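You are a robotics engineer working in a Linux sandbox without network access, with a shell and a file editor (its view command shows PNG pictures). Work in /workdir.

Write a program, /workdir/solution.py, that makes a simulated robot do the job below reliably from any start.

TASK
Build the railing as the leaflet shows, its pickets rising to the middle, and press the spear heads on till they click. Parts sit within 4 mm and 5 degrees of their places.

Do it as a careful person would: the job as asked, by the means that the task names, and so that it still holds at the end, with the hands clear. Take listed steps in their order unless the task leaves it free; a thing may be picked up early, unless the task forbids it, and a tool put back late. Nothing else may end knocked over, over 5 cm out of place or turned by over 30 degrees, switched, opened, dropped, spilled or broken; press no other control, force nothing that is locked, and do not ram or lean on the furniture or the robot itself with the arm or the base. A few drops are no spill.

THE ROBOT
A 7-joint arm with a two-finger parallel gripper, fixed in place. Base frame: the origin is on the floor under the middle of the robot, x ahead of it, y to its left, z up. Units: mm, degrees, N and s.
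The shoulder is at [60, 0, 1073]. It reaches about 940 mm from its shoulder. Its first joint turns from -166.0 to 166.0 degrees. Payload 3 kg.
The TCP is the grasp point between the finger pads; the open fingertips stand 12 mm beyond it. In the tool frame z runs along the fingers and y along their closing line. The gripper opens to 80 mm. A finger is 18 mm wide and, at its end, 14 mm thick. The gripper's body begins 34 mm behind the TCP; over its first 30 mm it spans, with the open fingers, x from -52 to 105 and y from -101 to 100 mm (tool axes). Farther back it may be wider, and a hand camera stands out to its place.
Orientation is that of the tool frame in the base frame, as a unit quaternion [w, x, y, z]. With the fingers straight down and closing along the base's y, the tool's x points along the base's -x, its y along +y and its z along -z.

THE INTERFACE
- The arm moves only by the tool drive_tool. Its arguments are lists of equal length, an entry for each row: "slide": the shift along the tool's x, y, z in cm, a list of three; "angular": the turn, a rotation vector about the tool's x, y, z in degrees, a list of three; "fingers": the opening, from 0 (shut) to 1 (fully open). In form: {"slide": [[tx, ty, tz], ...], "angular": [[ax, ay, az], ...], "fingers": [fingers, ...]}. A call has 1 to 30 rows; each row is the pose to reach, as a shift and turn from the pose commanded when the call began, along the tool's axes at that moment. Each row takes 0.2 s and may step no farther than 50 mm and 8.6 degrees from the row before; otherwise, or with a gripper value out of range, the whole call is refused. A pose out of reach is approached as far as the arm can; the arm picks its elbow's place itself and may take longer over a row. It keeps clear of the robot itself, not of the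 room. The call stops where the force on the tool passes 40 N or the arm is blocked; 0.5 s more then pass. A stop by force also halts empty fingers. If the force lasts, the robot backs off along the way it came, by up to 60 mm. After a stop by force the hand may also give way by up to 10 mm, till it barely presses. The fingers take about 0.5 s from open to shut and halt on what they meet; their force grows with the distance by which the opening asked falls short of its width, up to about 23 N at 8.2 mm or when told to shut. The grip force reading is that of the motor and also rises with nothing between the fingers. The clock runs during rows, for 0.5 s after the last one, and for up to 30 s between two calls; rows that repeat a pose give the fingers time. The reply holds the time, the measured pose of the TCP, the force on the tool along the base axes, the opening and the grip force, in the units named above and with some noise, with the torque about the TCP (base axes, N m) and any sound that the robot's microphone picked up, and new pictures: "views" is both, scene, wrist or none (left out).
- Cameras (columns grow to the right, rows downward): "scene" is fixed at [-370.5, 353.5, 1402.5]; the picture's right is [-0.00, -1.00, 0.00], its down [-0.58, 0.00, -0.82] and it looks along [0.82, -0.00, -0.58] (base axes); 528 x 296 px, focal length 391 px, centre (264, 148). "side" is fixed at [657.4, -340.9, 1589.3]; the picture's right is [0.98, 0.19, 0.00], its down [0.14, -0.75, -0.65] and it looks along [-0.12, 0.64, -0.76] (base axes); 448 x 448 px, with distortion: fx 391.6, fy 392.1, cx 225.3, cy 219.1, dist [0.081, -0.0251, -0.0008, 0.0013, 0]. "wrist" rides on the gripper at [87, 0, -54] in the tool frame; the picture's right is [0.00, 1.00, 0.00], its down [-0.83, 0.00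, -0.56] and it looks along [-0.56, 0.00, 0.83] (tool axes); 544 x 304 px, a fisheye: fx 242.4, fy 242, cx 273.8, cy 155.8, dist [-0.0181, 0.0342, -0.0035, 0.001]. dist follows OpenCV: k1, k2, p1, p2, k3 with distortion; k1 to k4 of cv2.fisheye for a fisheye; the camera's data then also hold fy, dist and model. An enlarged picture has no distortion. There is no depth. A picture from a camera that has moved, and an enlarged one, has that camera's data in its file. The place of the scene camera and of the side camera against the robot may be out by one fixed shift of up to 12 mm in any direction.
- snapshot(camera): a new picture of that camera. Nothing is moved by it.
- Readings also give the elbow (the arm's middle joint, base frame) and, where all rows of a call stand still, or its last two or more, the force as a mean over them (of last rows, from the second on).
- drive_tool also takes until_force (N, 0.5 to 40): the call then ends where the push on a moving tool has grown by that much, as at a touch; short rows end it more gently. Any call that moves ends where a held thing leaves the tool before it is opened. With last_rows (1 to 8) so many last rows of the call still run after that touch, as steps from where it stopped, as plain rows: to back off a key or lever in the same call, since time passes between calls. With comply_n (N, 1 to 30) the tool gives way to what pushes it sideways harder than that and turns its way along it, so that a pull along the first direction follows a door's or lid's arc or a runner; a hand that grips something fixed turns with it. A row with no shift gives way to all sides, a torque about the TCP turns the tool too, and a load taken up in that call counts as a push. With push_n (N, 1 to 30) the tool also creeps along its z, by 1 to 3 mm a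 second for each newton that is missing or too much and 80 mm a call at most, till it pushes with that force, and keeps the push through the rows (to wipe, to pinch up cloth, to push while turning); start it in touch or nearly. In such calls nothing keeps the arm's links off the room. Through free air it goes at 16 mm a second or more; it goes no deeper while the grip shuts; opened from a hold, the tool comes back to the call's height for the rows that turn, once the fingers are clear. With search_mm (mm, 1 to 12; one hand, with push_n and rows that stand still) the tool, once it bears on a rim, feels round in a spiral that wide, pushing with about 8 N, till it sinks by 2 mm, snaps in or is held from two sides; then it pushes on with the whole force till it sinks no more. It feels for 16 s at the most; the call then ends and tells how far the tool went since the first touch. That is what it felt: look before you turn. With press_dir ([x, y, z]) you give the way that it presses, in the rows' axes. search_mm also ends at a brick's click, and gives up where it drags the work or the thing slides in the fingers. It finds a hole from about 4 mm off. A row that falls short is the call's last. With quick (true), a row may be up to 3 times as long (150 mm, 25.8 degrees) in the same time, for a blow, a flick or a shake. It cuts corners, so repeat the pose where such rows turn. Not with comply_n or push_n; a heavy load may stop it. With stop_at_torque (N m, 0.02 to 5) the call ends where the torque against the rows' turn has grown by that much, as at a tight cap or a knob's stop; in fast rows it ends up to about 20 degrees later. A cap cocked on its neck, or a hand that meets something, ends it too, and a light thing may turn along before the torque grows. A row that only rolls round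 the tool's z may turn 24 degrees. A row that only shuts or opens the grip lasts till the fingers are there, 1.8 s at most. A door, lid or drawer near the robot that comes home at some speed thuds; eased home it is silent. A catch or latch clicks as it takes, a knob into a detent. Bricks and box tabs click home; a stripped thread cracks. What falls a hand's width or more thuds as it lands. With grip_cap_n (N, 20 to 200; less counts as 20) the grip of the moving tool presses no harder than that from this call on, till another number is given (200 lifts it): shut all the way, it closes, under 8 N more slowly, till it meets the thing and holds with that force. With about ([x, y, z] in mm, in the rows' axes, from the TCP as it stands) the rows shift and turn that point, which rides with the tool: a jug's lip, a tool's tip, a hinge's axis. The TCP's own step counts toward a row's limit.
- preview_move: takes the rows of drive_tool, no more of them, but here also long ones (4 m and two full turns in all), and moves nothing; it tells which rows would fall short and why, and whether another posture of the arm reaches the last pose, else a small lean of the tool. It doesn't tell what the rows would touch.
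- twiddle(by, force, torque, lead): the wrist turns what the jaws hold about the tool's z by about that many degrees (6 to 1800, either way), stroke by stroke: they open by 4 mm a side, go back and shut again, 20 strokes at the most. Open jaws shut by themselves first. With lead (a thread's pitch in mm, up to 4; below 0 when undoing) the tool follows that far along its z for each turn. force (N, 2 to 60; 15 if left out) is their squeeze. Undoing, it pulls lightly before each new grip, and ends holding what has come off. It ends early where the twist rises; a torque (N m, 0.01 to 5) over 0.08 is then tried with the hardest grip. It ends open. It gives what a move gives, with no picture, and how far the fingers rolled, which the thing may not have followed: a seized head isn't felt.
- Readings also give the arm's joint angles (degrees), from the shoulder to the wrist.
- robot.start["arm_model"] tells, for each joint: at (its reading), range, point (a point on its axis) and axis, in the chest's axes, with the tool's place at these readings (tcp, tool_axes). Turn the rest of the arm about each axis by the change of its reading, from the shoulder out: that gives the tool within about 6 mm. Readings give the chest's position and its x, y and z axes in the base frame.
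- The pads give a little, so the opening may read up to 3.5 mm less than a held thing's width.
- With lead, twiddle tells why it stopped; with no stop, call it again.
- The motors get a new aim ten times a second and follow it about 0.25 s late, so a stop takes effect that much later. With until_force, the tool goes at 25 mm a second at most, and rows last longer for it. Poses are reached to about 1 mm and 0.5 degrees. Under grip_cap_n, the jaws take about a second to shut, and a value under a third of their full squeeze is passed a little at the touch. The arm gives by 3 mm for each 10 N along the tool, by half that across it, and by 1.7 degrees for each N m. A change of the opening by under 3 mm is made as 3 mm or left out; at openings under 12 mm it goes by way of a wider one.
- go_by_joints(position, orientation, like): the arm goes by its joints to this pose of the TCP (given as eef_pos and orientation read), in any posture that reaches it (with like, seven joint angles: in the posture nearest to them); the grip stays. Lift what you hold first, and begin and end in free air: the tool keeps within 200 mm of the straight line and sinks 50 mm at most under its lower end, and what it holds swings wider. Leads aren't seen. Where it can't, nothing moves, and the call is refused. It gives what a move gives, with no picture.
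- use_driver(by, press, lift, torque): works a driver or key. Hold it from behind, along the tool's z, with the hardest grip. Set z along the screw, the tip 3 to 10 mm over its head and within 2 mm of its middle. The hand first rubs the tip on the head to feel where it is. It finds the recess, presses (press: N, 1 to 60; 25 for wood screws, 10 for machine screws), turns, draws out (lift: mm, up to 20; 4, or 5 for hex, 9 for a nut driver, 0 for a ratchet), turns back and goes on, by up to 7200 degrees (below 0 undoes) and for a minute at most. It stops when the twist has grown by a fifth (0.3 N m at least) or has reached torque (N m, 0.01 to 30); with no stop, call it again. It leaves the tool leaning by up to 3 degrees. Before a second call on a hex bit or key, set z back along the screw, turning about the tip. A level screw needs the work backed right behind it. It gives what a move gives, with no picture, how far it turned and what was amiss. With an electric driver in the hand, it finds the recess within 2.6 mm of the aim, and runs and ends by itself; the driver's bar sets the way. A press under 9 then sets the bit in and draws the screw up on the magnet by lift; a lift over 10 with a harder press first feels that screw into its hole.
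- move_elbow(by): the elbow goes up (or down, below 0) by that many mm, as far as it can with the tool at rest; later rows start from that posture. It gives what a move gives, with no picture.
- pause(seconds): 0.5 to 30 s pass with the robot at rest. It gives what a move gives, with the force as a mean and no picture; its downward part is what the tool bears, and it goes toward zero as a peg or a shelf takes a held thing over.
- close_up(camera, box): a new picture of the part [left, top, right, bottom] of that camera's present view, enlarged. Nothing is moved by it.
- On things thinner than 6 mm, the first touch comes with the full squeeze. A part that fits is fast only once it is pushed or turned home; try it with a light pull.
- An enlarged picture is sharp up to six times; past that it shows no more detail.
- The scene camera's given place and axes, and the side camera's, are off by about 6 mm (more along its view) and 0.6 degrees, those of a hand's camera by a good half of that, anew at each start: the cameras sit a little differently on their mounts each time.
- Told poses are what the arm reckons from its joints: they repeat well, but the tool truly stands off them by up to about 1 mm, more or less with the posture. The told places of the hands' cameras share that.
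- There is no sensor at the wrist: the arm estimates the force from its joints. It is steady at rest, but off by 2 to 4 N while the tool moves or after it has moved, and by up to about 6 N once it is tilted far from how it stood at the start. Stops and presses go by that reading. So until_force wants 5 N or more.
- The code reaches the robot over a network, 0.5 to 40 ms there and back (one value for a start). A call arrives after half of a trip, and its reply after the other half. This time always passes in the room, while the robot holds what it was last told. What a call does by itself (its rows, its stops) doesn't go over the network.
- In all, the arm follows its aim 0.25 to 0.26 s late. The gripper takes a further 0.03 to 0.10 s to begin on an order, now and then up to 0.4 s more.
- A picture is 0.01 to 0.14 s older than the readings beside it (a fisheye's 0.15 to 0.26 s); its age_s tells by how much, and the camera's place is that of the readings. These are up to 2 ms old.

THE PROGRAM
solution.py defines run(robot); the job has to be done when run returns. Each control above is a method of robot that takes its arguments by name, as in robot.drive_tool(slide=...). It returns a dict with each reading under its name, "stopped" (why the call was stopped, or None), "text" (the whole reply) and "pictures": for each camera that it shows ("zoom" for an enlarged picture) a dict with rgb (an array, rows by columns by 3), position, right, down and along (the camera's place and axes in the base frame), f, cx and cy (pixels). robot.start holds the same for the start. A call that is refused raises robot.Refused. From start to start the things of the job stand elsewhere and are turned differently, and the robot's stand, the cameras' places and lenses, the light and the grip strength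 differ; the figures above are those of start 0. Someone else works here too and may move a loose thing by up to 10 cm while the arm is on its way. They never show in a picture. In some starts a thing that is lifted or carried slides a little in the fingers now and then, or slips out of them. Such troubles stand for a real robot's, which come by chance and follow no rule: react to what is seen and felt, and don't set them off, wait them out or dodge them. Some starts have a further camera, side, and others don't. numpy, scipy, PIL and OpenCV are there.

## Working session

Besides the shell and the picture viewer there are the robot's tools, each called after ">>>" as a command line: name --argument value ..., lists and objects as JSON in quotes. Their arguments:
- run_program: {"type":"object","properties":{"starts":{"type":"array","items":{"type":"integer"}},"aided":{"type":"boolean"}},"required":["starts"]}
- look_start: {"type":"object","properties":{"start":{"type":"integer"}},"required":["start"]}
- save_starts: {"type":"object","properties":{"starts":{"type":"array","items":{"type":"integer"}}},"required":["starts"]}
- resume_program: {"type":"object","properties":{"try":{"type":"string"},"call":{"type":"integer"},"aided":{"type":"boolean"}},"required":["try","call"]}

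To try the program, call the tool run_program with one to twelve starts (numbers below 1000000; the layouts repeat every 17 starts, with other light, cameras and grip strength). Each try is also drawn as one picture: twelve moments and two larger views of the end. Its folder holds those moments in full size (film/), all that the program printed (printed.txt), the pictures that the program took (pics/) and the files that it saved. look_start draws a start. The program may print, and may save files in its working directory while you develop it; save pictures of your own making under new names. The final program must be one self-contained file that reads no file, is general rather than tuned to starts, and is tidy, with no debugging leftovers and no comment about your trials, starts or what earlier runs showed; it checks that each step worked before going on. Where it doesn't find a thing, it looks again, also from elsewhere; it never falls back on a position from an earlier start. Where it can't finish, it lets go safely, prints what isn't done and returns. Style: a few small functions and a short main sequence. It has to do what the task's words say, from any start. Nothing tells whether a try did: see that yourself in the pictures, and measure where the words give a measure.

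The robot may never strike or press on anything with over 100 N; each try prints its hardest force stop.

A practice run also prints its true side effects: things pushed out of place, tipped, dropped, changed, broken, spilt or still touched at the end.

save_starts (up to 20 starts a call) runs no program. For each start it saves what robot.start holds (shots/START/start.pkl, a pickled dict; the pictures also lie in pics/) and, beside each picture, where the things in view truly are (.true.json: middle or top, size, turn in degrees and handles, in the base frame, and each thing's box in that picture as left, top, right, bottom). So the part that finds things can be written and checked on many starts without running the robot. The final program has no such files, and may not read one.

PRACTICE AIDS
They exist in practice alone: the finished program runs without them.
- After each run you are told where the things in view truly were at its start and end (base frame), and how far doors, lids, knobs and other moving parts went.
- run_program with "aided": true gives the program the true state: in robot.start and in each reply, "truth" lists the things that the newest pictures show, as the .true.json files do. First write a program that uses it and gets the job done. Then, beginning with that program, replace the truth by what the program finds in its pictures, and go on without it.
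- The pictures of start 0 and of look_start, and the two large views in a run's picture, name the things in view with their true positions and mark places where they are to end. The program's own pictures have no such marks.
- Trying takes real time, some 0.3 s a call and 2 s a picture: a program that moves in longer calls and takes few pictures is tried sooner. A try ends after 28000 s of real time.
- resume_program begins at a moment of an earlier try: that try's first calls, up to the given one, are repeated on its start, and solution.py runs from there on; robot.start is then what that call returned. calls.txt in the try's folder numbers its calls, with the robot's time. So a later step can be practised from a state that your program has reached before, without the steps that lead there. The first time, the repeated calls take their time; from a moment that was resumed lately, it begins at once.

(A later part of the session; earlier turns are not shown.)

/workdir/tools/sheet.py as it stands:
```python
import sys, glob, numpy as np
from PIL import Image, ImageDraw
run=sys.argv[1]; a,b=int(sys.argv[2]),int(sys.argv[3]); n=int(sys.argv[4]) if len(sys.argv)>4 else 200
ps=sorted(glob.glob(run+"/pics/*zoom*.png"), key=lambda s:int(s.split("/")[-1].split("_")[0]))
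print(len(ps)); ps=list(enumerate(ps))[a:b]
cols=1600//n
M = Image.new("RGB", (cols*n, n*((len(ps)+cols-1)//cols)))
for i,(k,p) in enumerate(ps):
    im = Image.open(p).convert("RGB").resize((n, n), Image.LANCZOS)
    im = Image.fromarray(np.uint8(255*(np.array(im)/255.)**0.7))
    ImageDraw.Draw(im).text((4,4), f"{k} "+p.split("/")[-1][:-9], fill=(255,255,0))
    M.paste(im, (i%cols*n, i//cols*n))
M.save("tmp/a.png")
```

View /workdir/tmp/b.png

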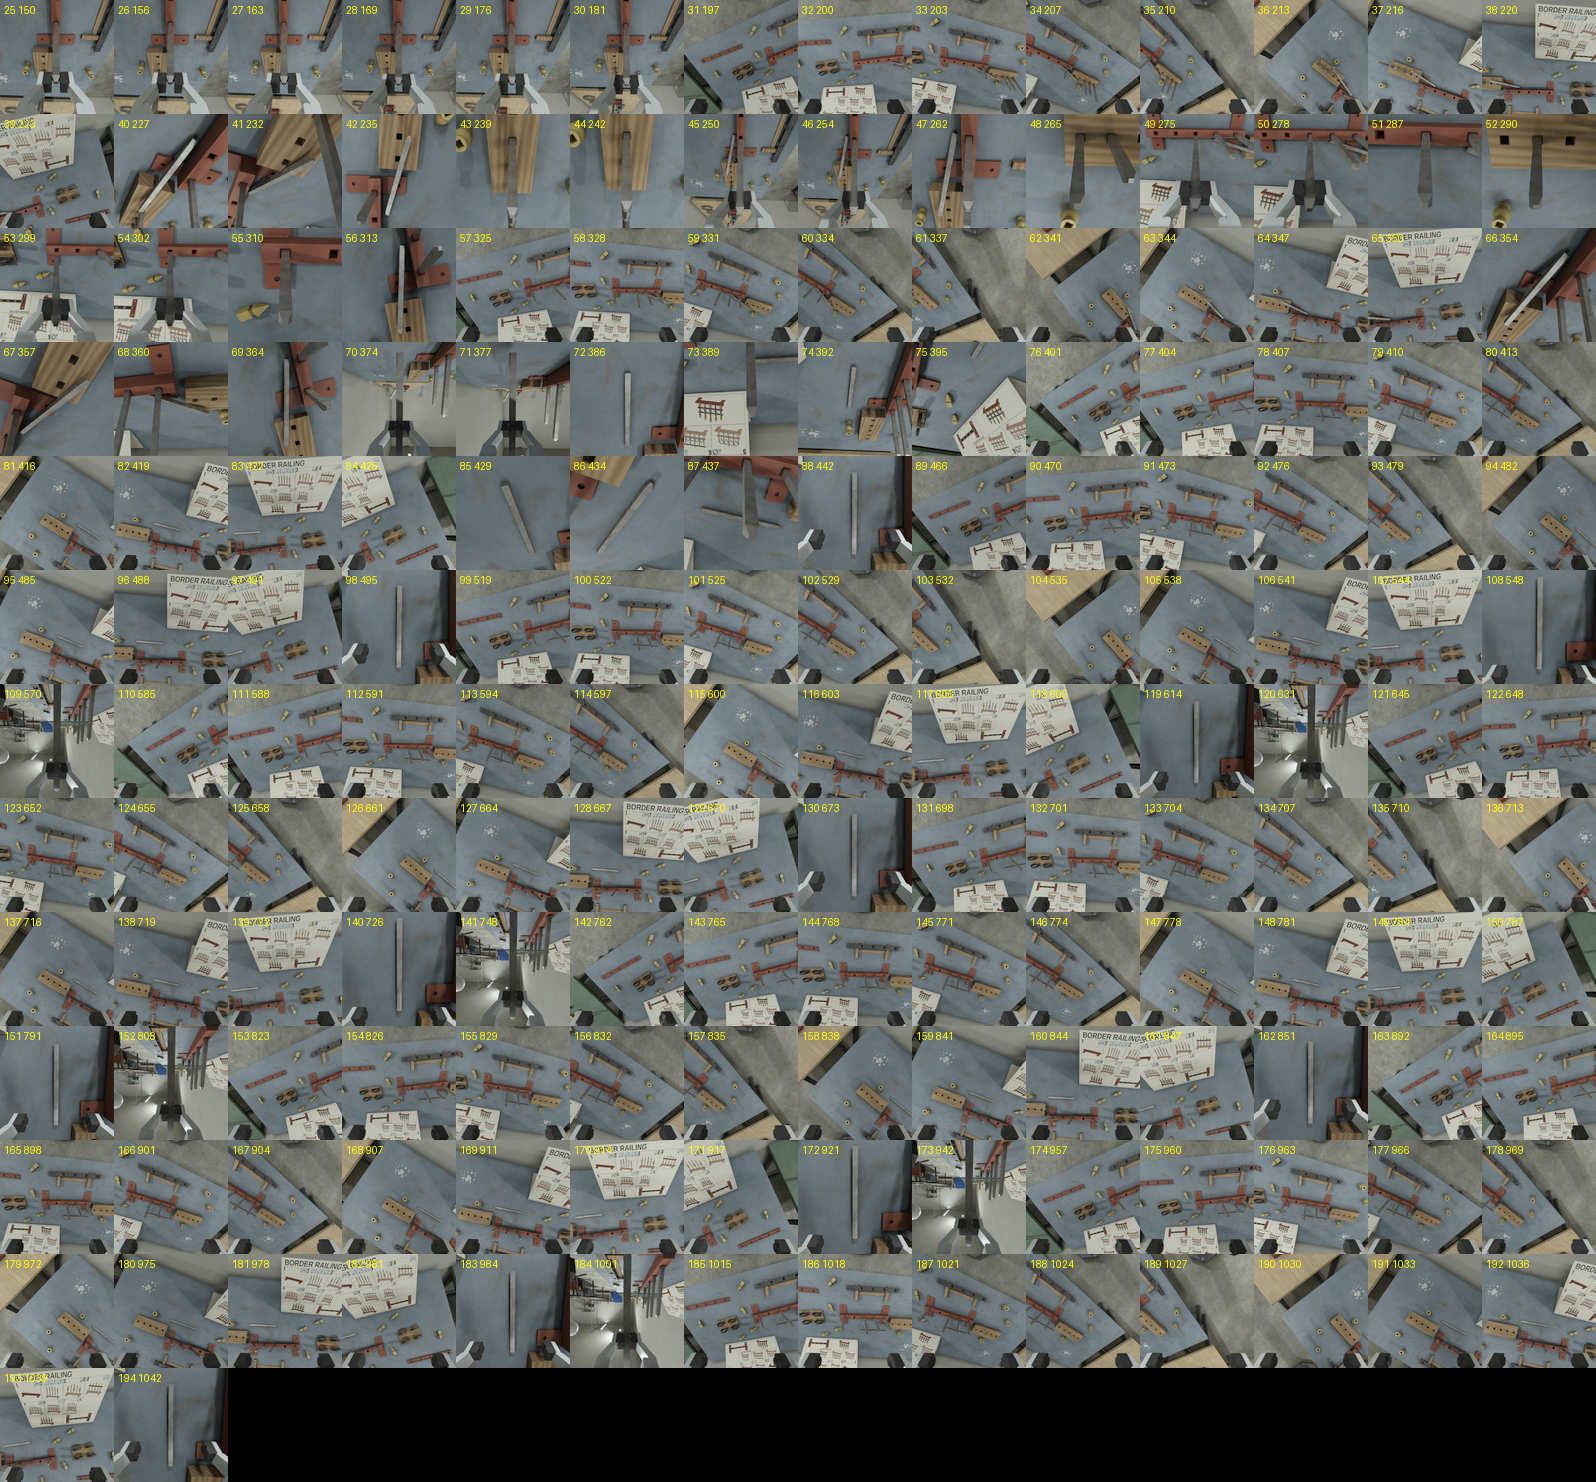

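View /workdir/tmp/a.png

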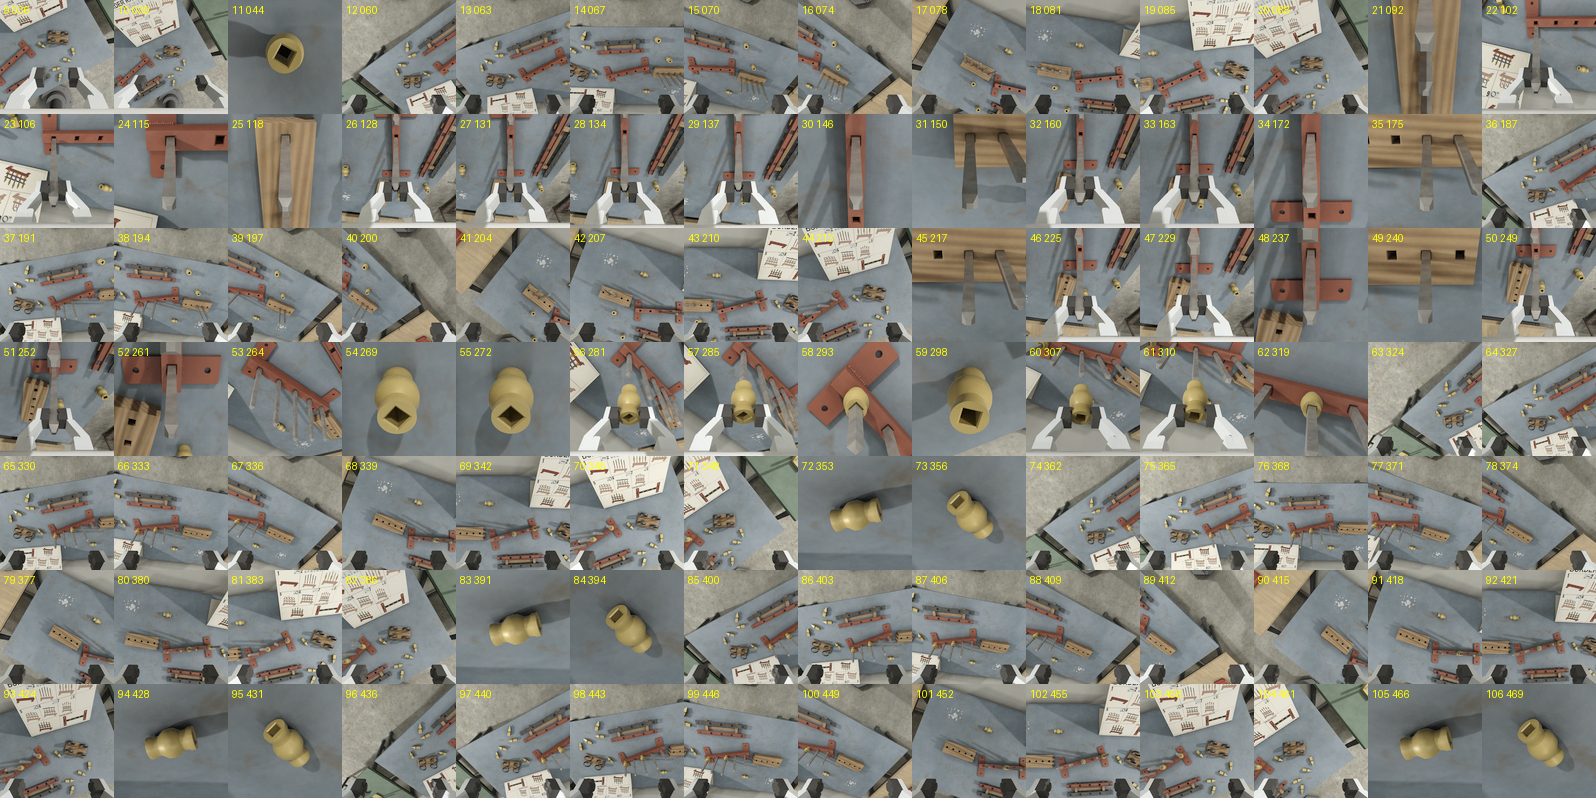

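```bash
cd /workdir && rm -f tmp/a.png; python tools/sheet.py runs/044_start173 20 32 400; awk '{printf "%s:%s:%s ", $1,$2,substr($4,1,2)}' runs/044_start173/calls.txt | cut -d' ' -f 105-185 | sed 's/[0-9]*:[0-9.]*:pa [0-9]*:[0-9.]*:cl/L/g'; cat src/25_hand.py | sed -n 25,94p
```

```text
195
105:171.7:dr 106:175.3:dr 107:176.6:dr 108:178.1:dr 109:179.2:dr 110:181.2:go L 113:184.8:dr L 116:187.5:dr 117:189.4:dr 118:190.5:dr 119:191.9:dr L 122:194.2:dr 123:196.2:dr 124:197.2:dr 125:198.6:dr L 128:200.9:dr 129:203.0:dr 130:204.1:dr 131:205.5:dr L 134:207.9:dr 135:209.8:dr 136:210.9:dr 137:212.3:dr L 140:214.8:dr 141:216.9:dr 142:218.0:dr 143:219.3:dr L 146:221.8:dr 147:223.7:dr 148:224.7:dr 149:226.0:dr L 152:228.9:dr 153:230.6:dr 154:231.5:dr L 157:234.0:dr 158:235.8:dr 159:236.8:dr 160:239.3:go 161:240.0:dr 162:243.5:dr 163:245.6:dr 164:246.9:dr 165:248.4:dr 166:249.5:go 167:251.6:go 168:253.2:go L 171:256.0:go L 174:259.4:go L 177:262.0:go L 180:264.4:go L 183:271.3:go L

def hand_pose(place, bearing, tilt=0.0, roll=0.0):
    """The tool pointing down, then tilted towards the bearing; that lowers its camera unless roll is 180."""
    return shift(*place) @ spin("z", bearing) @ spin("y", 180 - tilt) @ spin("z", roll)


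class Grip:
    """A way to hold a thing: the tool's pose in the thing's axes, the width held, and a cost for being less sure."""

    def __init__(self, hold, width, cost=0.0, slant=0.0):
        self.hold, self.width, self.cost = hold, width, cost
        self.opening = width and round(width / np.cos(np.radians(slant)) + 18 * np.tan(np.radians(slant))) + 11


def grips_at(frame, width, tilts, cost=0.0, yaws=(0,), floor=np.inf):
    """Grips from above at a frame's origin, drawn back so that the fingertips clear a floor that far below."""
    grips = []
    for tilt, yaw in itertools.product(tilts, yaws):
        slant = np.radians(abs(tilt))
        back = max(0, 12 * np.cos(slant) + 9 * np.sin(slant) + 1.6 - floor)
        grips.append(Grip(frame @ hand_pose((0, 0, back), yaw, tilt), width, cost + abs(tilt) / 200))
    return grips


def picket_grips(kind):
    top, middle = shift(z=kind.shape.high[2] - 15), shift(z=kind.shape.middle[2] + 10) @ LYING
    return (grips_at(top, 10, (0, 10, -10, 20, -20, 30, -30)) + grips_at(top, 10, (-40, 40, 50), 0.6)
            + grips_at(middle, 10, (-28, -15, 0, 15), 1.5, BOTH_WAYS, floor=5)
            + [grip for x in (-45, -25, 30, 55)
               for grip in grips_at(middle @ shift(x), 10, (-25, 0), 2.5, BOTH_WAYS, floor=5)])


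def rail_grips(on_trestle, on_table):
    """on_trestle and on_table tell how far below the rail's origin the fingertips may reach there."""
    return (grips_at(UPRIGHT, 24, (0, 8, -8), floor=on_trestle)
            + grips_at(UPRIGHT, 24, (20, -20, -35), 0.5, floor=on_trestle)
            + [grip for x in (-20, 20) for grip in grips_at(shift(x), 24, (0, 20, -20, -35), 1.5, floor=on_trestle)]
            + grips_at(UPRIGHT, 24, (0, -20), 1.0, floor=on_table))


def slanting_grips(frame, width, floor, most):
    """Grips that meet a lying thing at a slant of up to most, so that it turns as the fingers shut."""
    return [Grip(grip.hold, width, grip.cost + slant / 20, slant) for slant in range(15, most + 1, 15) for grip in
            grips_at(frame, width, (0, -20, -35, -45, 20), 0.0, (slant, -slant, 180 + slant, 180 - slant), floor)]


BOTH_WAYS, EDGEWISE = (0, 180), spin("x", -90)
GRIPS = {kind: picket_grips(kind) for kind in PICKETS}
SIDES = [spin("z", yaw) for yaw in range(0, 90, 15)]        # of a collar
GRIPS[COLLAR] = [grip for side in SIDES for grip in (
    grips_at(side @ shift(z=1), 30, (-20, -35, -45, -53))
    + grips_at(side @ shift(z=26), 24, (0, 20, -20, -35), 0.1)
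    + grips_at(side @ shift(3, 0, 28), 24, (-45,), 0.6)
    + grips_at(side @ LYING @ shift(z=3), 30, (30, 15, 0, -20, -40), 1.2)                       # when it lies
    + grips_at(side @ LYING @ shift(z=3), 50, (0, -20, -40), 1.2, (90,)))]                      # by its ends
GRIPS[CHANNEL], GRIPS[FLAT] = rail_grips(2.6, 0), rail_grips(6, 2.5)
BY_FACES = [grips_at(spin("z", roll) @ EDGEWISE @ shift(z=28), 11.8, (0,))[0] for roll in (0, 2.5)]        # of a ring
GRIPS[RING] = (BY_FACES
               + grips_at(EDGEWISE, 51, (0, -15, -30, -45), 0.5, (90, 270))                     # across it
               + grips_at(UPRIGHT, 51, (0, -20, -45, 31), 0.5, floor=6)
               + grips_at(shift(y=24), 3, (0, -20), 1.0, BOTH_WAYS, floor=6))                   # by its wall
GRIPS[SPEAR] = (grips_at(shift(z=11) @ LYING, 16.7, (-45, -40, -30, -20, -10, 0, 10), 0.0, BOTH_WAYS, floor=8.4)
                + grips_at(shift(z=29) @ LYING, 17.5, (-45, -30, 30), 0.6, BOTH_WAYS, floor=8.4)
                + grips_at(shift(z=29), 17.5, (0, 10, -10, 20, -20, 30, -30), 0.3)
                + grips_at(shift(z=36), 17.5, (-25, -30, -35), 0.8)
                + grips_at(shift(z=29) @ EDGEWISE, 58, (0, -15, -30, -45), 0.8, BOTH_WAYS, floor=8.4))    # by its ends
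SLANTING = {kind: [grip for z in kind.shape.middle[2] + np.array([-45, 10, 55])
                   for grip in slanting_grips(shift(z=z) @ LYING, 10, 5, 45)] for kind in PICKETS}
SLANTING[CHANNEL], SLANTING[FLAT] = slanting_grips(UPRIGHT, 24, 0, 30), slanting_grips(UPRIGHT, 24, 2.5, 15)
SLANTING[SPEAR] = slanting_grips(shift(z=29) @ LYING, 17, 8.4, 60)
```

View /workdir/tmp/a.png

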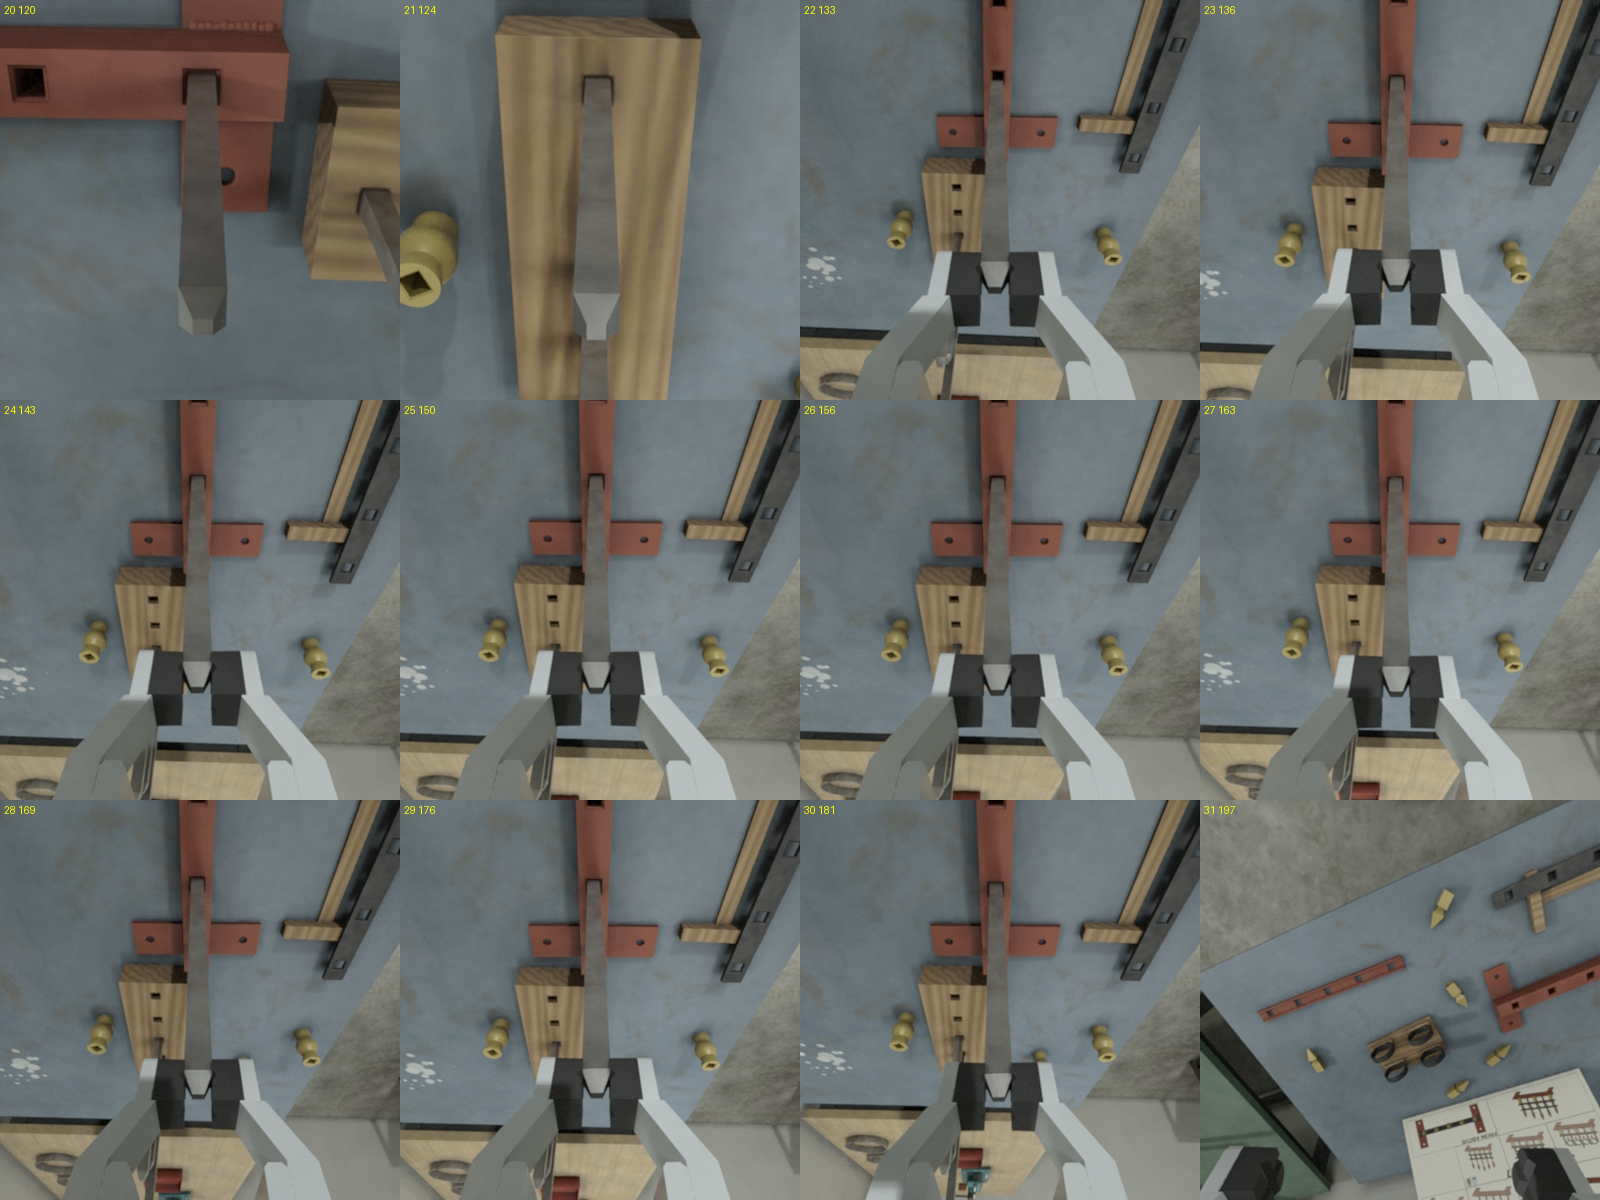

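```bash
cd /workdir; ls src; wc -l src/*.py solution.py; cat tools/ed.py; cat src/60_work.py
```

```text
00_head.py
05_dev.py
06_mode.py
10_shape.py
20_parts.py
25_hand.py
30_vision.py
35_table.py
40_chain.py
45_plan.py
50_arm.py
55_survey.py
60_work.py
70_dev.py
    64 src/00_head.py
    34 src/05_dev.py
     1 src/06_mode.py
    92 src/10_shape.py
    75 src/20_parts.py
    94 src/25_hand.py
   343 src/30_vision.py
   264 src/35_table.py
    81 src/40_chain.py
   199 src/45_plan.py
    89 src/50_arm.py
    17 src/55_survey.py
   570 src/60_work.py
    18 src/70_dev.py
  1857 solution.py
  3798 total
def sub(f,a,b):
    f='/workdir/src/'+f; s=open(f).read(); assert s.count(a)==1,(f,a,s.count(a)); open(f,'w').write(s.replace(a,b))
def between(f,a,z,b):
    f='/workdir/src/'+f; s=open(f).read(); assert s.count(a)==1,(f,a,s.count(a)); i=s.index(a); j=s.index(z,i+1) if z else len(s); open(f,'w').write(s[:i]+b+s[j:])
# ---------------------------------------------------------------- the arm among the things

class Trouble(Exception):
    """A step did not work out."""


class Work:
    """The arm at its table, what is known of the things there, and the one that it holds."""

    def __init__(self, robot):
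        self.arm, self.table, self.base, self.things = Arm(robot), None, None, []
        self.held, self.hold, self.width = None, None, 0.0        # hold is the tool's pose in the held thing's axes
        self.origin = None        # the lane by which it was taken
        ARMS.append(self)  #DEV

    def others(self, thing=None):
        return [other for other in self.things if other not in (thing, self.held)]

    def loose(self, kind):
        return [thing for thing in self.things if thing.kind is kind and not thing.place]

    def built(self):
        return [thing for thing in self.things if thing.place]

    def room(self, things=None):
        return Room(self.arm.chain, self.table, self.others() if things is None else things)

    def forget(self, thing):
        self.things.remove(thing)
        if thing is self.held:
            self.held = None
        elif not thing.place:
            self.table.failed.append(thing)

    def lose(self, thing, how):
        self.forget(thing)
        raise Trouble(f"a {thing.kind.name} {how}")

    def check_grip(self):
        if self.held and self.arm.gap < self.width / 2:
            self.lose(self.held, "slipped out of the fingers")

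    def go(self, q):
        """Takes the arm to a posture: straight up till it is clear, then by a free way."""
        arm, room, opening = self.arm, self.room(), round(self.arm.gap)
        held = (self.held.kind.shape, inverse(self.hold)) if self.held else None
        up = room.lift(arm.T, opening, 13, held)
        if up > 0:
            arm.move(shift(z=up + 1) @ arm.T, step=12, until_force=15)
        way = room.route(arm.q, q, opening, held)
        if way is None:
            raise Trouble("there is no free way for the arm")
        for posture in way:
            if posture is way[-1]: inject(self, q=posture)  #DEV
            arrived = arm.swing(posture)
            self.check_grip()
            if not arrived:
                raise Trouble("the arm was stopped on its way")

    def views_of(self, things, from_here=True):
        """Yields views of some things: from where the arm stands, then from other sides."""
        corners = np.vstack([thing.corners for thing in things])
        if from_here:
            yield self.arm.look(surround(corners, 14))
        points = np.vstack([carry(T, shape.points[::1 + len(shape.points) // 60]) for shape, T in things])
        for q in viewpoints(self.room(), points, self.others()):
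            self.go(q)
            yield self.arm.look(surround(corners, 25))

    def base_in(self, views):
        """The pose of the bottom rail as the views show it, or None."""
        base, others = self.base, [thing for thing in self.things if thing is not self.base]
        T, support = fit(views, BASE, base.T, base.T, (1.5, 1.5, 0.5, 0.03, 0.03, 0.4), others)
        log('  base', support, apart(base.T, T))  #DEV
        return T if support > SEEN else None

    def move_base(self, T):
        """Notes a new pose of the bottom rail, and so of all that is built on it."""
        self.base.T, self.table.centre[2] = T, T[2, 3]
        for thing in self.built():
            thing.T = thing.place.T


def surround(points, margin):
    """The points, and more that lie so far from them."""
    return np.vstack([points + margin * way for way in (*np.eye(3), *-np.eye(3))])


# ---------------------------------------------------------------- looking over the table

def get_bearings(work):
    """Looks the table over, sets the camera right by the finger pads and the bottom rail, and takes stock."""
    arm = work.arm
    arm.move(shift(z=arm.chain.shoulder[2] + 150 - arm.T[2, 3]) @ arm.T, opening=80)
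    for turn in (0, 9, -9):
        views, pad_views = [arm.look() for q in lookouts(arm, turn) if arm.swing(q)], []
        for opening in (30, 80):
            arm.fingers(opening)
            pad_views.append(arm.look(carry(arm.T, box(-25, 25, -opening / 2 - 25, opening / 2 + 25, -15, 20))))
        found = first_sight(views, pad_views, work_point(arm))
        if found:
            arm.lens, work.table, work.base = found
            arm.table_tint, work.things = work.table.tint, [work.base]
            take_stock(views, work.table, work.things, fallen=False)
            note_things(work)  #DEV
            return
    raise Trouble("the bottom rail was not found")


def survey(work, turn, places):
    """Looks the table over again: forgets what is not where it was, and finds what is missing, also in the places."""
    views, base = [], work.base
    work.go(work.arm.q)
    work.arm.fingers(80)
    for q in lookouts(work.arm, turn):
        work.go(q)
        views.append(work.arm.look())
    for thing in [thing for thing in work.others(base) if not thing.place]:
        if measure(views, thing.kind, thing.T, work.others(thing), 2)[1] < least_support(thing.kind):
            work.things.remove(thing)
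    if work.base_in(views) is None:
        loose = [thing for thing in work.others(base) if not thing.place]
        for found in find(views, work.table, BASE, loose, 1, fallen=False):
            work.move_base(min(found.T @ BASE.turns, key=lambda T: length(apart(base.T, T)[3:])))
    for thing in [Thing(place.kind, place.T, place) for place in places if place.clicked or place.kind is not SPEAR]:
        if missing(thing.kind, work.things) and sits(work, thing, views, base.T):
            work.things.append(thing)
            if amiss(work, [thing], False):
                work.things.remove(thing)
    take_stock(views, work.table, work.things, fallen=True)
    note_things(work)  #DEV


def examine(work, thing):
    """Measures a fallen thing in close views from several sides, and forgets it if they do not show it."""
    kind, others, views = thing.kind, work.others(thing), list(work.views_of([thing], from_here=False))
    thing.doubtful = False
    if not views:
        return
    was, below = Thing(kind, thing.T), np.array([*thing.middle[:2], work.table.centre[2]])
    fits = refits(views, kind, thing.T, others)
    fits += askew(views, work.table, kind, others, 1, below, kind.shape.radius + 80)
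    thing.T, support = max(fits, key=lambda entry: entry[1])
    log('  found close', kind.name, np.array([support for _, support in fits]), thing.middle, np.degrees(np.arccos(thing.T[2, 2] * .99999)), truly(kind, thing.T))  #DEV
    if not clash(kind, thing.T, [was]):
        work.table.failed.append(was)
    if support < (SEEN if kind is CHANNEL else SEEN + 0.12):
        work.forget(thing)
    elif kind in PICKETS:
        thing.T = set_by_ends(views, kind, thing.T, others)
        log('  by its ends', thing.T[:3, 2], truly(kind, thing.T))  #DEV


def locate(work, thing):
    """Measures a resting thing closely; tells whether it lay as it was thought to."""
    kind, was = thing.kind, thing.T
    either_way = kind is SPEAR and was[2, 2] < 0.5
    sliding = either_way or kind in (CHANNEL, FLAT)
    for count, view in enumerate(work.views_of([thing])):
        fits = [measure([view], kind, T, work.others(thing), 8, sliding) for T in both_ways(kind, was)[:1 + either_way]]
        T, support = max(fits, key=lambda entry: entry[1])
        log('  locate', kind.name, support, apart(was, T), truly(kind, T))  #DEV
        if support > SEEN:
            thing.T = min(T @ kind.turns, key=lambda T: length(apart(was, T)[3:]))
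            return count == 0 and alike(was, thing.T)
    work.lose(thing, "is not where it was")


def alike(A, B, within=4):
    off = apart(A, B)
    return length(off[:3]) < within and length(off[3:]) < within


def sits(work, thing, views, base):
    """Whether the views show a part in its place on the bottom rail, which they show at base."""
    kind, goal, others = thing.kind, base @ thing.place.own, work.others(thing)
    T, support = fit(views, kind, goal, level(goal, kind), (2, 2, 2, 2, 2, 2), others, 2.5)
    share = colour_share(views, kind, T, others, [other for other in others if other.kind.colour == kind.colour])
    middle, off = carry(goal, kind.shape.middle), carry(T - goal, kind.shape.middle)
    sights = np.array([view.eye[:3, 3] for view in views]) - middle
    across = (length(np.cross(sights, off)) / length(sights)).max()
    log('  sits', kind.name, support, apart(goal, T), 'share', share, 'across', across, truly(kind, T))  #DEV
    return support > (0.3 if kind is RING else SEEN) and share > 0.45 and across < 3.5 and length(off) < 7


def amiss(work, things, from_here):
    """Those of some parts of the railing that no view shows in their places."""
    for view in work.views_of(things, from_here):
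        base = work.base_in([view])
        things = [thing for thing in things if not sits(work, thing, [view], work.base.T if base is None else base)]
        if not things:
            break
    return things


# ---------------------------------------------------------------- taking and leaving things

def close_on(work, thing, lane):
    """Comes down the lane on a thing and shuts the fingers on it; returns the pose from which it came."""
    arm, grip = work.arm, lane.grip
    tool = thing.T @ lane.hold
    tool = shift(z=work.room(work.others(thing)).lift(tool, grip.opening)) @ tool
    above = shift(z=arm.T[2, 3] - tool[2, 3]) @ tool
    arm.move(above, opening=grip.opening, rests=2)
    reached = arm.move(tool, until_force=8, step=10) or length(apart(arm.T, tool)[:3]) < 2.5
    if reached:
        arm.fingers(0)
    if not (reached and max(grip.width - 4.5, grip.width / 2) < arm.gap < grip.width + 2.5):
        arm.fingers(grip.opening)
        arm.move(above, step=15)
        grip.cost += 0.5
        work.lose(thing, "was missed by the fingers")
    return above


def turn_free(work, thing):
    """Turns a lying part that no grip suits, by shutting the fingers on it at a slant; tells whether it could."""
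    kind, room = thing.kind, work.room(work.others(thing))

    def turned(tool):
        slant = wrap(heading(tool[:3, 1]) - heading(level(thing.T, kind)[:3, 1]), 180)
        return shift(*tool[:3, 3]) @ spin("z", slant) @ shift(*-tool[:3, 3]) @ thing.T

    for _ in range(3):
        picks = [lane for lane in lanes(room, Place(kind, thing.T), SLANTING.get(kind, ())).values()
                 if not clash(kind, turned(thing.T @ lane.hold), work.others(thing), 0)]
        if not picks:
            return False
        lane = min(picks, key=lambda lane: lane.cost)
        log('TURN FREE', kind.name, SLANTING[kind].index(lane.grip), lane.cost, apart(thing.T, turned(thing.T @ lane.hold)))  #DEV
        work.go(lane.q)
        if locate(work, thing):
            break
    above = close_on(work, thing, lane)
    thing.T = turned(work.arm.T)
    work.arm.fingers(lane.grip.width + 11)
    work.arm.move(above, step=15)
    work.arm.fingers(80)
    return True


def presses(thing):
    """Ways to set an edge of the shut fingertips on top of a lying part, from any side."""
    kind, skin, grips = thing.kind, carry(thing.T, thing.kind.shape.skin), []
    ends = (-24, 0, 24) if kind is RING else (-60, 0, 60)
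    for x, y in itertools.product(ends, (-7, 0, 7)):
        spot = carry(level(thing.T, kind), (x, y, 0))[:2]
        under = skin[length(skin[:, :2] - spot) < 13]
        if len(under):
            grips += grips_at(inverse(thing.T) @ shift(*spot, under[:, 2].max()), 0, (15, -15, -30, -50),
                              abs(x) / 100 + abs(y) / 10, range(0, 360, 20), floor=0)
    return grips


def drags(work, thing):
    """The shifts, best first, that would draw a lying part along the table to where it has more room."""
    skin, others = carry(thing.T, thing.kind.shape.skin), work.others(thing)

    def space(way):
        gaps = [shape.gap(carry(inverse(T), skin + way)).min() for shape, T in others]
        return min(work.table.inset(skin + way).min(), *gaps)

    def merit(way):
        return min(space(way), 60) - abs(length((thing.middle + way - work.arm.chain.shoulder)[:2]) - 560) / 4

    ways = [carry(spin("z", angle), (far, 0, 0)) for angle in range(0, 360, 20) for far in (30, 60, 100)]
    least, tight = merit(np.zeros(3)) + 6, np.clip(space(np.zeros(3)), -3, 2) - 0.5
    return [way for way in sorted(ways, key=lambda way: length(way) / 10 - merit(way))
            if merit(way) > least and all(space(way * k / 6) > tight for k in range(1, 7))]


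def plan_drag(work, thing):
    """A lane that sets the fingers on a lying part, and a shift by which they can then draw it; or None for both."""
    kind, room, ways = thing.kind, work.room(work.others(thing)), drags(work, thing)
    place = Place(Kind(kind.name, kind.shape, kind.colour, kind.rests, [UPRIGHT]), thing.T)
    picks = sorted(lanes(room, place, presses(thing) if ways else ()).values(), key=lambda lane: lane.cost)
    for way, lane in itertools.product(ways, picks[:20]):
        tools = np.array([shift(*way * k / 6) @ thing.T @ lane.hold for k in range(1, 7)])
        if not any(room.lift(tool, 0) for tool in tools):
            q, works = room.chain.solve(tools, [lane.q] * 6, rounds=20, ease=0)
            if works.all() and room.arm_gap(q).min() > 8:
                return lane, way
    return None, None


def drag_free(work, thing):
    """Presses the shut fingers on a part that no grip suits, and draws it into the open; tells whether it could."""
    arm, planned, (lane, way) = work.arm, thing.middle, plan_drag(work, thing)
    if lane is None:
        return False
    log('DRAG', thing.kind.name, 'tilt', np.degrees(np.arccos(-.9999 * (thing.T @ lane.hold)[2, 2])), lane.cost, way, thing.middle, truly(thing.kind, thing.T))  #DEV
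    tool = thing.T @ lane.hold
    work.go(lane.q)
    locate(work, thing)
    if length(thing.middle - planned) < 4 and alike(arm.T, arm.chain.tools(lane.q[None])[0], 10):
        tool = shift(*thing.middle - planned) @ tool
        arm.move(shift(z=lane.top) @ tool, opening=0, rests=3)
        if arm.move(tool, step=10, until_force=8):
            arm.move(tool, tool, tool, tool, shift(*way) @ tool, step=4, push_n=7, press_dir=(-tool[2, :3]).tolist())
            arm.T = arm.measured
            thing.T = shift(*(arm.T - tool)[:2, 3]) @ thing.T
        arm.move(shift(z=lane.top) @ arm.T, step=15)
        arm.fingers(80)
        examine(work, thing)
    return True


def take(work, thing, lane):
    """Grips a thing and lifts it up the lane."""
    arm, grip, above = work.arm, lane.grip, close_on(work, thing, lane)
    work.held, work.hold, work.width = thing, inverse(thing.T) @ arm.T, grip.width
    work.origin = lane._replace(place=Place(thing.kind, thing.T), hold=work.hold)
    inject(work, tool=above)  #DEV
    arm.move(shift(z=lane.place.rise + 10) @ arm.T, step=8)
    arm.move(above, step=15)
    work.check_grip()


def aim(work, place):
    """Looks at the held thing over its place: measures how it is held, and where the bottom rail is."""
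    arm, thing = work.arm, work.held
    thing.T = arm.T @ inverse(work.hold)
    mouth = carry(place.T, thing.kind.shape.corners) + (0, 0, place.rise)
    view = arm.look(surround(np.vstack([thing.corners, mouth, mouth - (0, 0, 30)]), 25))
    work.check_grip()
    for turns in ((4, 0.1, 0.2) if thing.kind is RING else (0.2, 6, 0.2), (0.2, 45, 0.2)):
        span = np.array([8, 0.3, 8, *turns])
        T, support = search([view], thing.kind, arm.T @ inverse(work.hold), arm.T, span, work.others())
        if support > SEEN + 0.12:
            break
    log('  held', thing.kind.name, support, apart(work.hold, inverse(T) @ arm.T), truly(thing.kind, T))  #DEV
    if support < SEEN:
        raise Trouble(f"a {thing.kind.name} has shifted in the fingers")
    thing.T, work.hold = T, inverse(T) @ arm.T
    base = work.base_in([view]) if place.base else None
    if base is not None:
        work.move_base(work.base.T @ nudge(apart(work.base.T, base) / 2))
    elif place.base and place.kind in PICKETS and view.holds(view.pixels(place.T, (0, 0, place.rise)), 60):
        raise Trouble("the bottom rail is not where it was")


def centre_on_groove(work, place):
    """Moves a ring that hangs just over the channel rail to the middle of its groove, and lets the hand settle."""
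    arm, channel = work.arm, next(thing for thing in work.built() if thing.kind is CHANNEL)
    view = arm.look(surround(carry(place.T, RING.shape.corners), 12))
    work.held.T = arm.T @ inverse(work.hold)
    groove = shifted_by_rims(view, channel.T, [thing for thing in work.things if thing is not channel])
    log('  groove', apart(channel.T, groove)[1], 'ring', apart(groove, work.held.T)[1], 'tilt', work.held.T[2, 2], truly(RING, work.held.T))  #DEV
    for _ in range(4):
        aside = apart(groove, arm.measured @ inverse(work.hold))[1]
        if abs(aside) > 0.4:
            arm.move(shift(*-aside * groove[:3, 1]) @ arm.T, rests=9)
    if DROPS.get('groove') and DROPS['groove'].pop(0): arm.move(shift(*DROPS['rng'].choice([-4, 4]) * groove[:3, 1]) @ arm.T, rests=3); log('INJECT groove')  #DEV


def lower(work, place, aside):
    """Lowers the held thing into its place as far as there is room for the hand; tells whether it went."""
    arm, tool = work.arm, place.T @ work.hold
    low = work.room().lift(tool, round(work.width) + 11)
    log('  lower', place.kind.name, 'low', low, 'rise', place.rise)  #DEV
    entered = max(low, place.rise - 8)
    arm.move(shift(*aside, place.rise + 6) @ tool, rests=1)
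    free = arm.move(shift(*aside, entered) @ tool, step=2, until_force=8)
    if place.kind is SPEAR and place.base:
        arm.sounds = ""
        if free:
            arm.move(shift(z=-8) @ tool, step=2, until_force=22)
        place.clicked = "snap" in arm.sounds
        return place.clicked
    if free and entered > low:
        arm.move(shift(z=low) @ tool, step=10, until_force=8)
    if place.kind is RING and place.base:
        centre_on_groove(work, place)
    return not place.base or arm.T[2, 3] - tool[2, 3] < max(low + 3, place.slack)


def let_go(work, lane):
    """Opens the fingers and draws the hand up the lane."""
    arm, thing = work.arm, work.held
    arm.fingers(round(work.width) + 11)
    work.held, thing.T, thing.place = None, lane.place.T, lane.place if lane.place.base else None
    arm.move(shift(z=max(lane.top, arm.T[2, 3] - (thing.T @ work.hold)[2, 3])) @ thing.T @ work.hold, step=20)
    arm.fingers(80)


def leave(work, lane):
    """Brings the held thing by the lane to its place, and lets go of it there."""
    arm, place = work.arm, lane.place
    for _ in range(3):
        work.go(lane.q)
        aim(work, place)
        if alike(work.hold, lane.hold):
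            break
        lane = next(iter(lanes(work.room(), place, [Grip(work.hold, work.width)]).values()), None)
        if lane is None:
            raise Trouble(f"a {place.kind.name} is held so that it cannot be put in its place")
        work.hold = lane.hold
    for aside in [(0, 0)] * 2 + [carry(spin("z", 60 * k), (2.5, 0, 0))[:2] for k in (0, 3, 1, 4, 2, 5)]:
        if not arm.move(shift(z=place.rise + 12) @ place.T @ work.hold, step=15, until_force=15):
            raise Trouble(f"something is in the way of a {place.kind.name}")
        aim(work, place)
        if not alike(work.hold, lane.hold, 15):
            raise Trouble(f"a {place.kind.name} has turned in the fingers")
        went = lower(work, place, aside)
        work.check_grip()
        if went:
            return let_go(work, lane)
    raise Trouble(f"a {place.kind.name} does not go into its place")


def put_back(work):
    """Lays the held thing down where it was taken from, however it now sits in the fingers."""
    arm, lane = work.arm, work.origin
    log('PUT BACK')  #DEV
    work.go(lane.q)
    work.hold, tool = lane.hold, lane.place.T @ lane.hold
    arm.move(shift(z=lane.top) @ tool)
    arm.move(tool, step=6, until_force=8)
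    let_go(work, lane)
    lane.grip.cost += 0.5


def transfer(work, thing, onward):
    """Takes a thing with one of the grips that have a lane onward, and leaves it where that lane ends."""
    for _ in range(3):
        picks = ways_to(work, thing, onward)
        if not picks:
            raise Trouble(f"a {thing.kind.name} cannot be gripped where it is")
        lane = min(picks.values(), key=lambda lane: lane.cost + onward[lane.grip].cost)
        log('transfer', thing.kind.name, 'grip', GRIPS[thing.kind].index(lane.grip), lane.cost, onward[lane.grip].cost, 'tops', lane.top, onward[lane.grip].top, 'goal' if onward[lane.grip].place.base else 'halt', onward[lane.grip].place.own[:3, 3])  #DEV
        work.go(lane.q)
        if locate(work, thing):
            break
    take(work, thing, lane)
    work.hold = onward[lane.grip].hold @ inverse(lane.hold) @ work.hold
    leave(work, onward[lane.grip])


def ways_to(work, thing, grips, others=None):
    """The lanes by which a resting thing can be taken with these grips."""
    place = Place(thing.kind, thing.T, 30 if thing.kind in PICKETS else 10)
    return lanes(work.room(work.others(thing) if others is None else others), place, grips)


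# ---------------------------------------------------------------- building

def choose(work, places):
    """A loose part and the lanes that lead it to one of the places, far ones first, if need be by way of a halt."""
    for place in sorted(places, key=lambda place: -length((place.T[:3, 3] - work.arm.chain.shoulder)[:2])):
        grips, parts = GRIPS[place.kind], work.loose(place.kind)
        onward = lanes(work.room(), place, BY_FACES if place.kind is RING else grips) if parts else {}
        for detour in (False, True) if onward else ():
            onward = by_way_of_halts(work.room(), place.kind, grips, onward) if detour else onward
            costs = [(lane.cost + onward[grip].cost, thing) for thing in parts
                     for grip, lane in ways_to(work, thing, onward).items()]
            if costs:
                return min(costs, key=lambda entry: entry[0])[1], onward
    return None, None


def free_one(work, places):
    """Turns or drags one of the parts for these places so that it can be gripped, or else has them all sought anew."""
    parts = [thing for kind in dict.fromkeys(place.kind for place in places) for thing in work.loose(kind)]
    if not any(free(work, thing) for free in (turn_free, drag_free) for thing in parts):
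        for thing in parts:
            work.forget(thing)
        raise Trouble(f"no {places[0].kind.name} is in sight and within reach")


def shut_in(work, steps):
    """The loose parts that are in the railing's way, or could not be gripped once it has grown as far as their step."""
    found, built = [], []
    railing = [Thing(place.kind, place.T) for places in steps for place in open_places(work, places)]
    for places in steps:
        built += [Thing(place.kind, place.T) for place in open_places(work, places)]
        for thing in [thing for kind in dict.fromkeys(place.kind for place in places) for thing in work.loose(kind)]:
            skin = carry(thing.T, thing.kind.shape.skin)
            others = [other for other in work.others(thing) if other.place or other.kind not in PICKETS]
            if (any(shape.gap(carry(inverse(T), skin)).min() < 8 for shape, T in railing)
                    or thing.kind not in PICKETS and not ways_to(work, thing, GRIPS[thing.kind], others + built)):
                found.append(thing)
    return found


def bring_forward(work, thing, steps):
    """Moves a part to where the finished railing leaves it in reach; tells whether that could be done now."""
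    grips = list(ways_to(work, thing, GRIPS[thing.kind]))
    room = work.room(work.others(thing) + [Thing(place.kind, place.T) for places in steps for place in places])
    found = [lane for halt in (halts(room, thing.kind) if grips else ()) for lane in lanes(room, halt, grips).values()]
    if found:
        transfer(work, thing, cheapest(found))
    return bool(found)


def open_places(work, places):
    return [place for place in places if not any(thing.place is place for thing in work.things)]


def advance(work, places):
    """Brings one more part towards its place, and checks it there; after the last of a step, checks them all."""
    thing, onward = choose(work, open_places(work, places))
    if thing is None:
        return free_one(work, open_places(work, places))
    transfer(work, thing, onward)
    wrong = amiss(work, [thing], thing.kind is not RING) if thing.place else []
    if not wrong and not open_places(work, places):
        wrong = amiss(work, [thing for thing in work.things if thing.place in places], False)
    if wrong:
        work.lose(wrong[0], "does not sit in its place")


def recover(work, turn, places):
    """Frees the hand, and finds out how everything lies."""
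    if work.held:
        put_back(work)
    survey(work, turn, places)
    for thing in [thing for thing in work.things if thing.doubtful]:
        examine(work, thing)


def build(work, steps):
    """Carries out the steps in their order, and goes on after a trouble as long as there are not too many."""
    early, troubles, unsure = shut_in(work, steps), 0, False
    for _ in range(90):
        places = next((places for places in steps if open_places(work, places)), None)
        if places is None:
            return
        try:
            if unsure:
                recover(work, 9 * (troubles % 3 - 1), open_places(work, places))
                early, unsure = shut_in(work, steps), False
            else:
                early = [thing for thing in early
                         if thing in work.loose(thing.kind) and not bring_forward(work, thing, steps)]
                advance(work, places)
        except Trouble as trouble:
            troubles, unsure = troubles + 1, True
            log('TROUBLE', trouble)  #DEV
            if too_many(work, trouble): raise  #DEV
            if troubles > 15:
                raise
    raise Trouble("the work is not getting on")


def stand_clear(work):
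    """Puts back what is still held, and takes the hand well away."""
    try:
        if work.held:
            put_back(work)
        work.go(lookouts(work.arm)[2])
    except (Trouble, work.arm.robot.Refused) as trouble:
        print(f"The hand could not be taken away: {trouble}.")


def run(robot):
    robot = Spy(robot)  #DEV
    work, steps = Work(robot), []
    try:
        get_bearings(work)
        plan_drops(work)  #DEV
        steps = design(work.base)
        build(work, steps)
        for thing in amiss(work, work.built(), False):
            print(f"Not confirmed: a {thing.kind.name} was not seen in its place at the end.")
    except (Trouble, robot.Refused) as trouble:
        left = [place.kind.name for places in steps for place in open_places(work, places)]
        print(f"Stopped because {trouble}. Not done: {', '.join(left) or 'the railing'}.")
    if work.table:
        stand_clear(work)
    log('end', work.arm.reply['clock'], time.process_time())  #DEV
```

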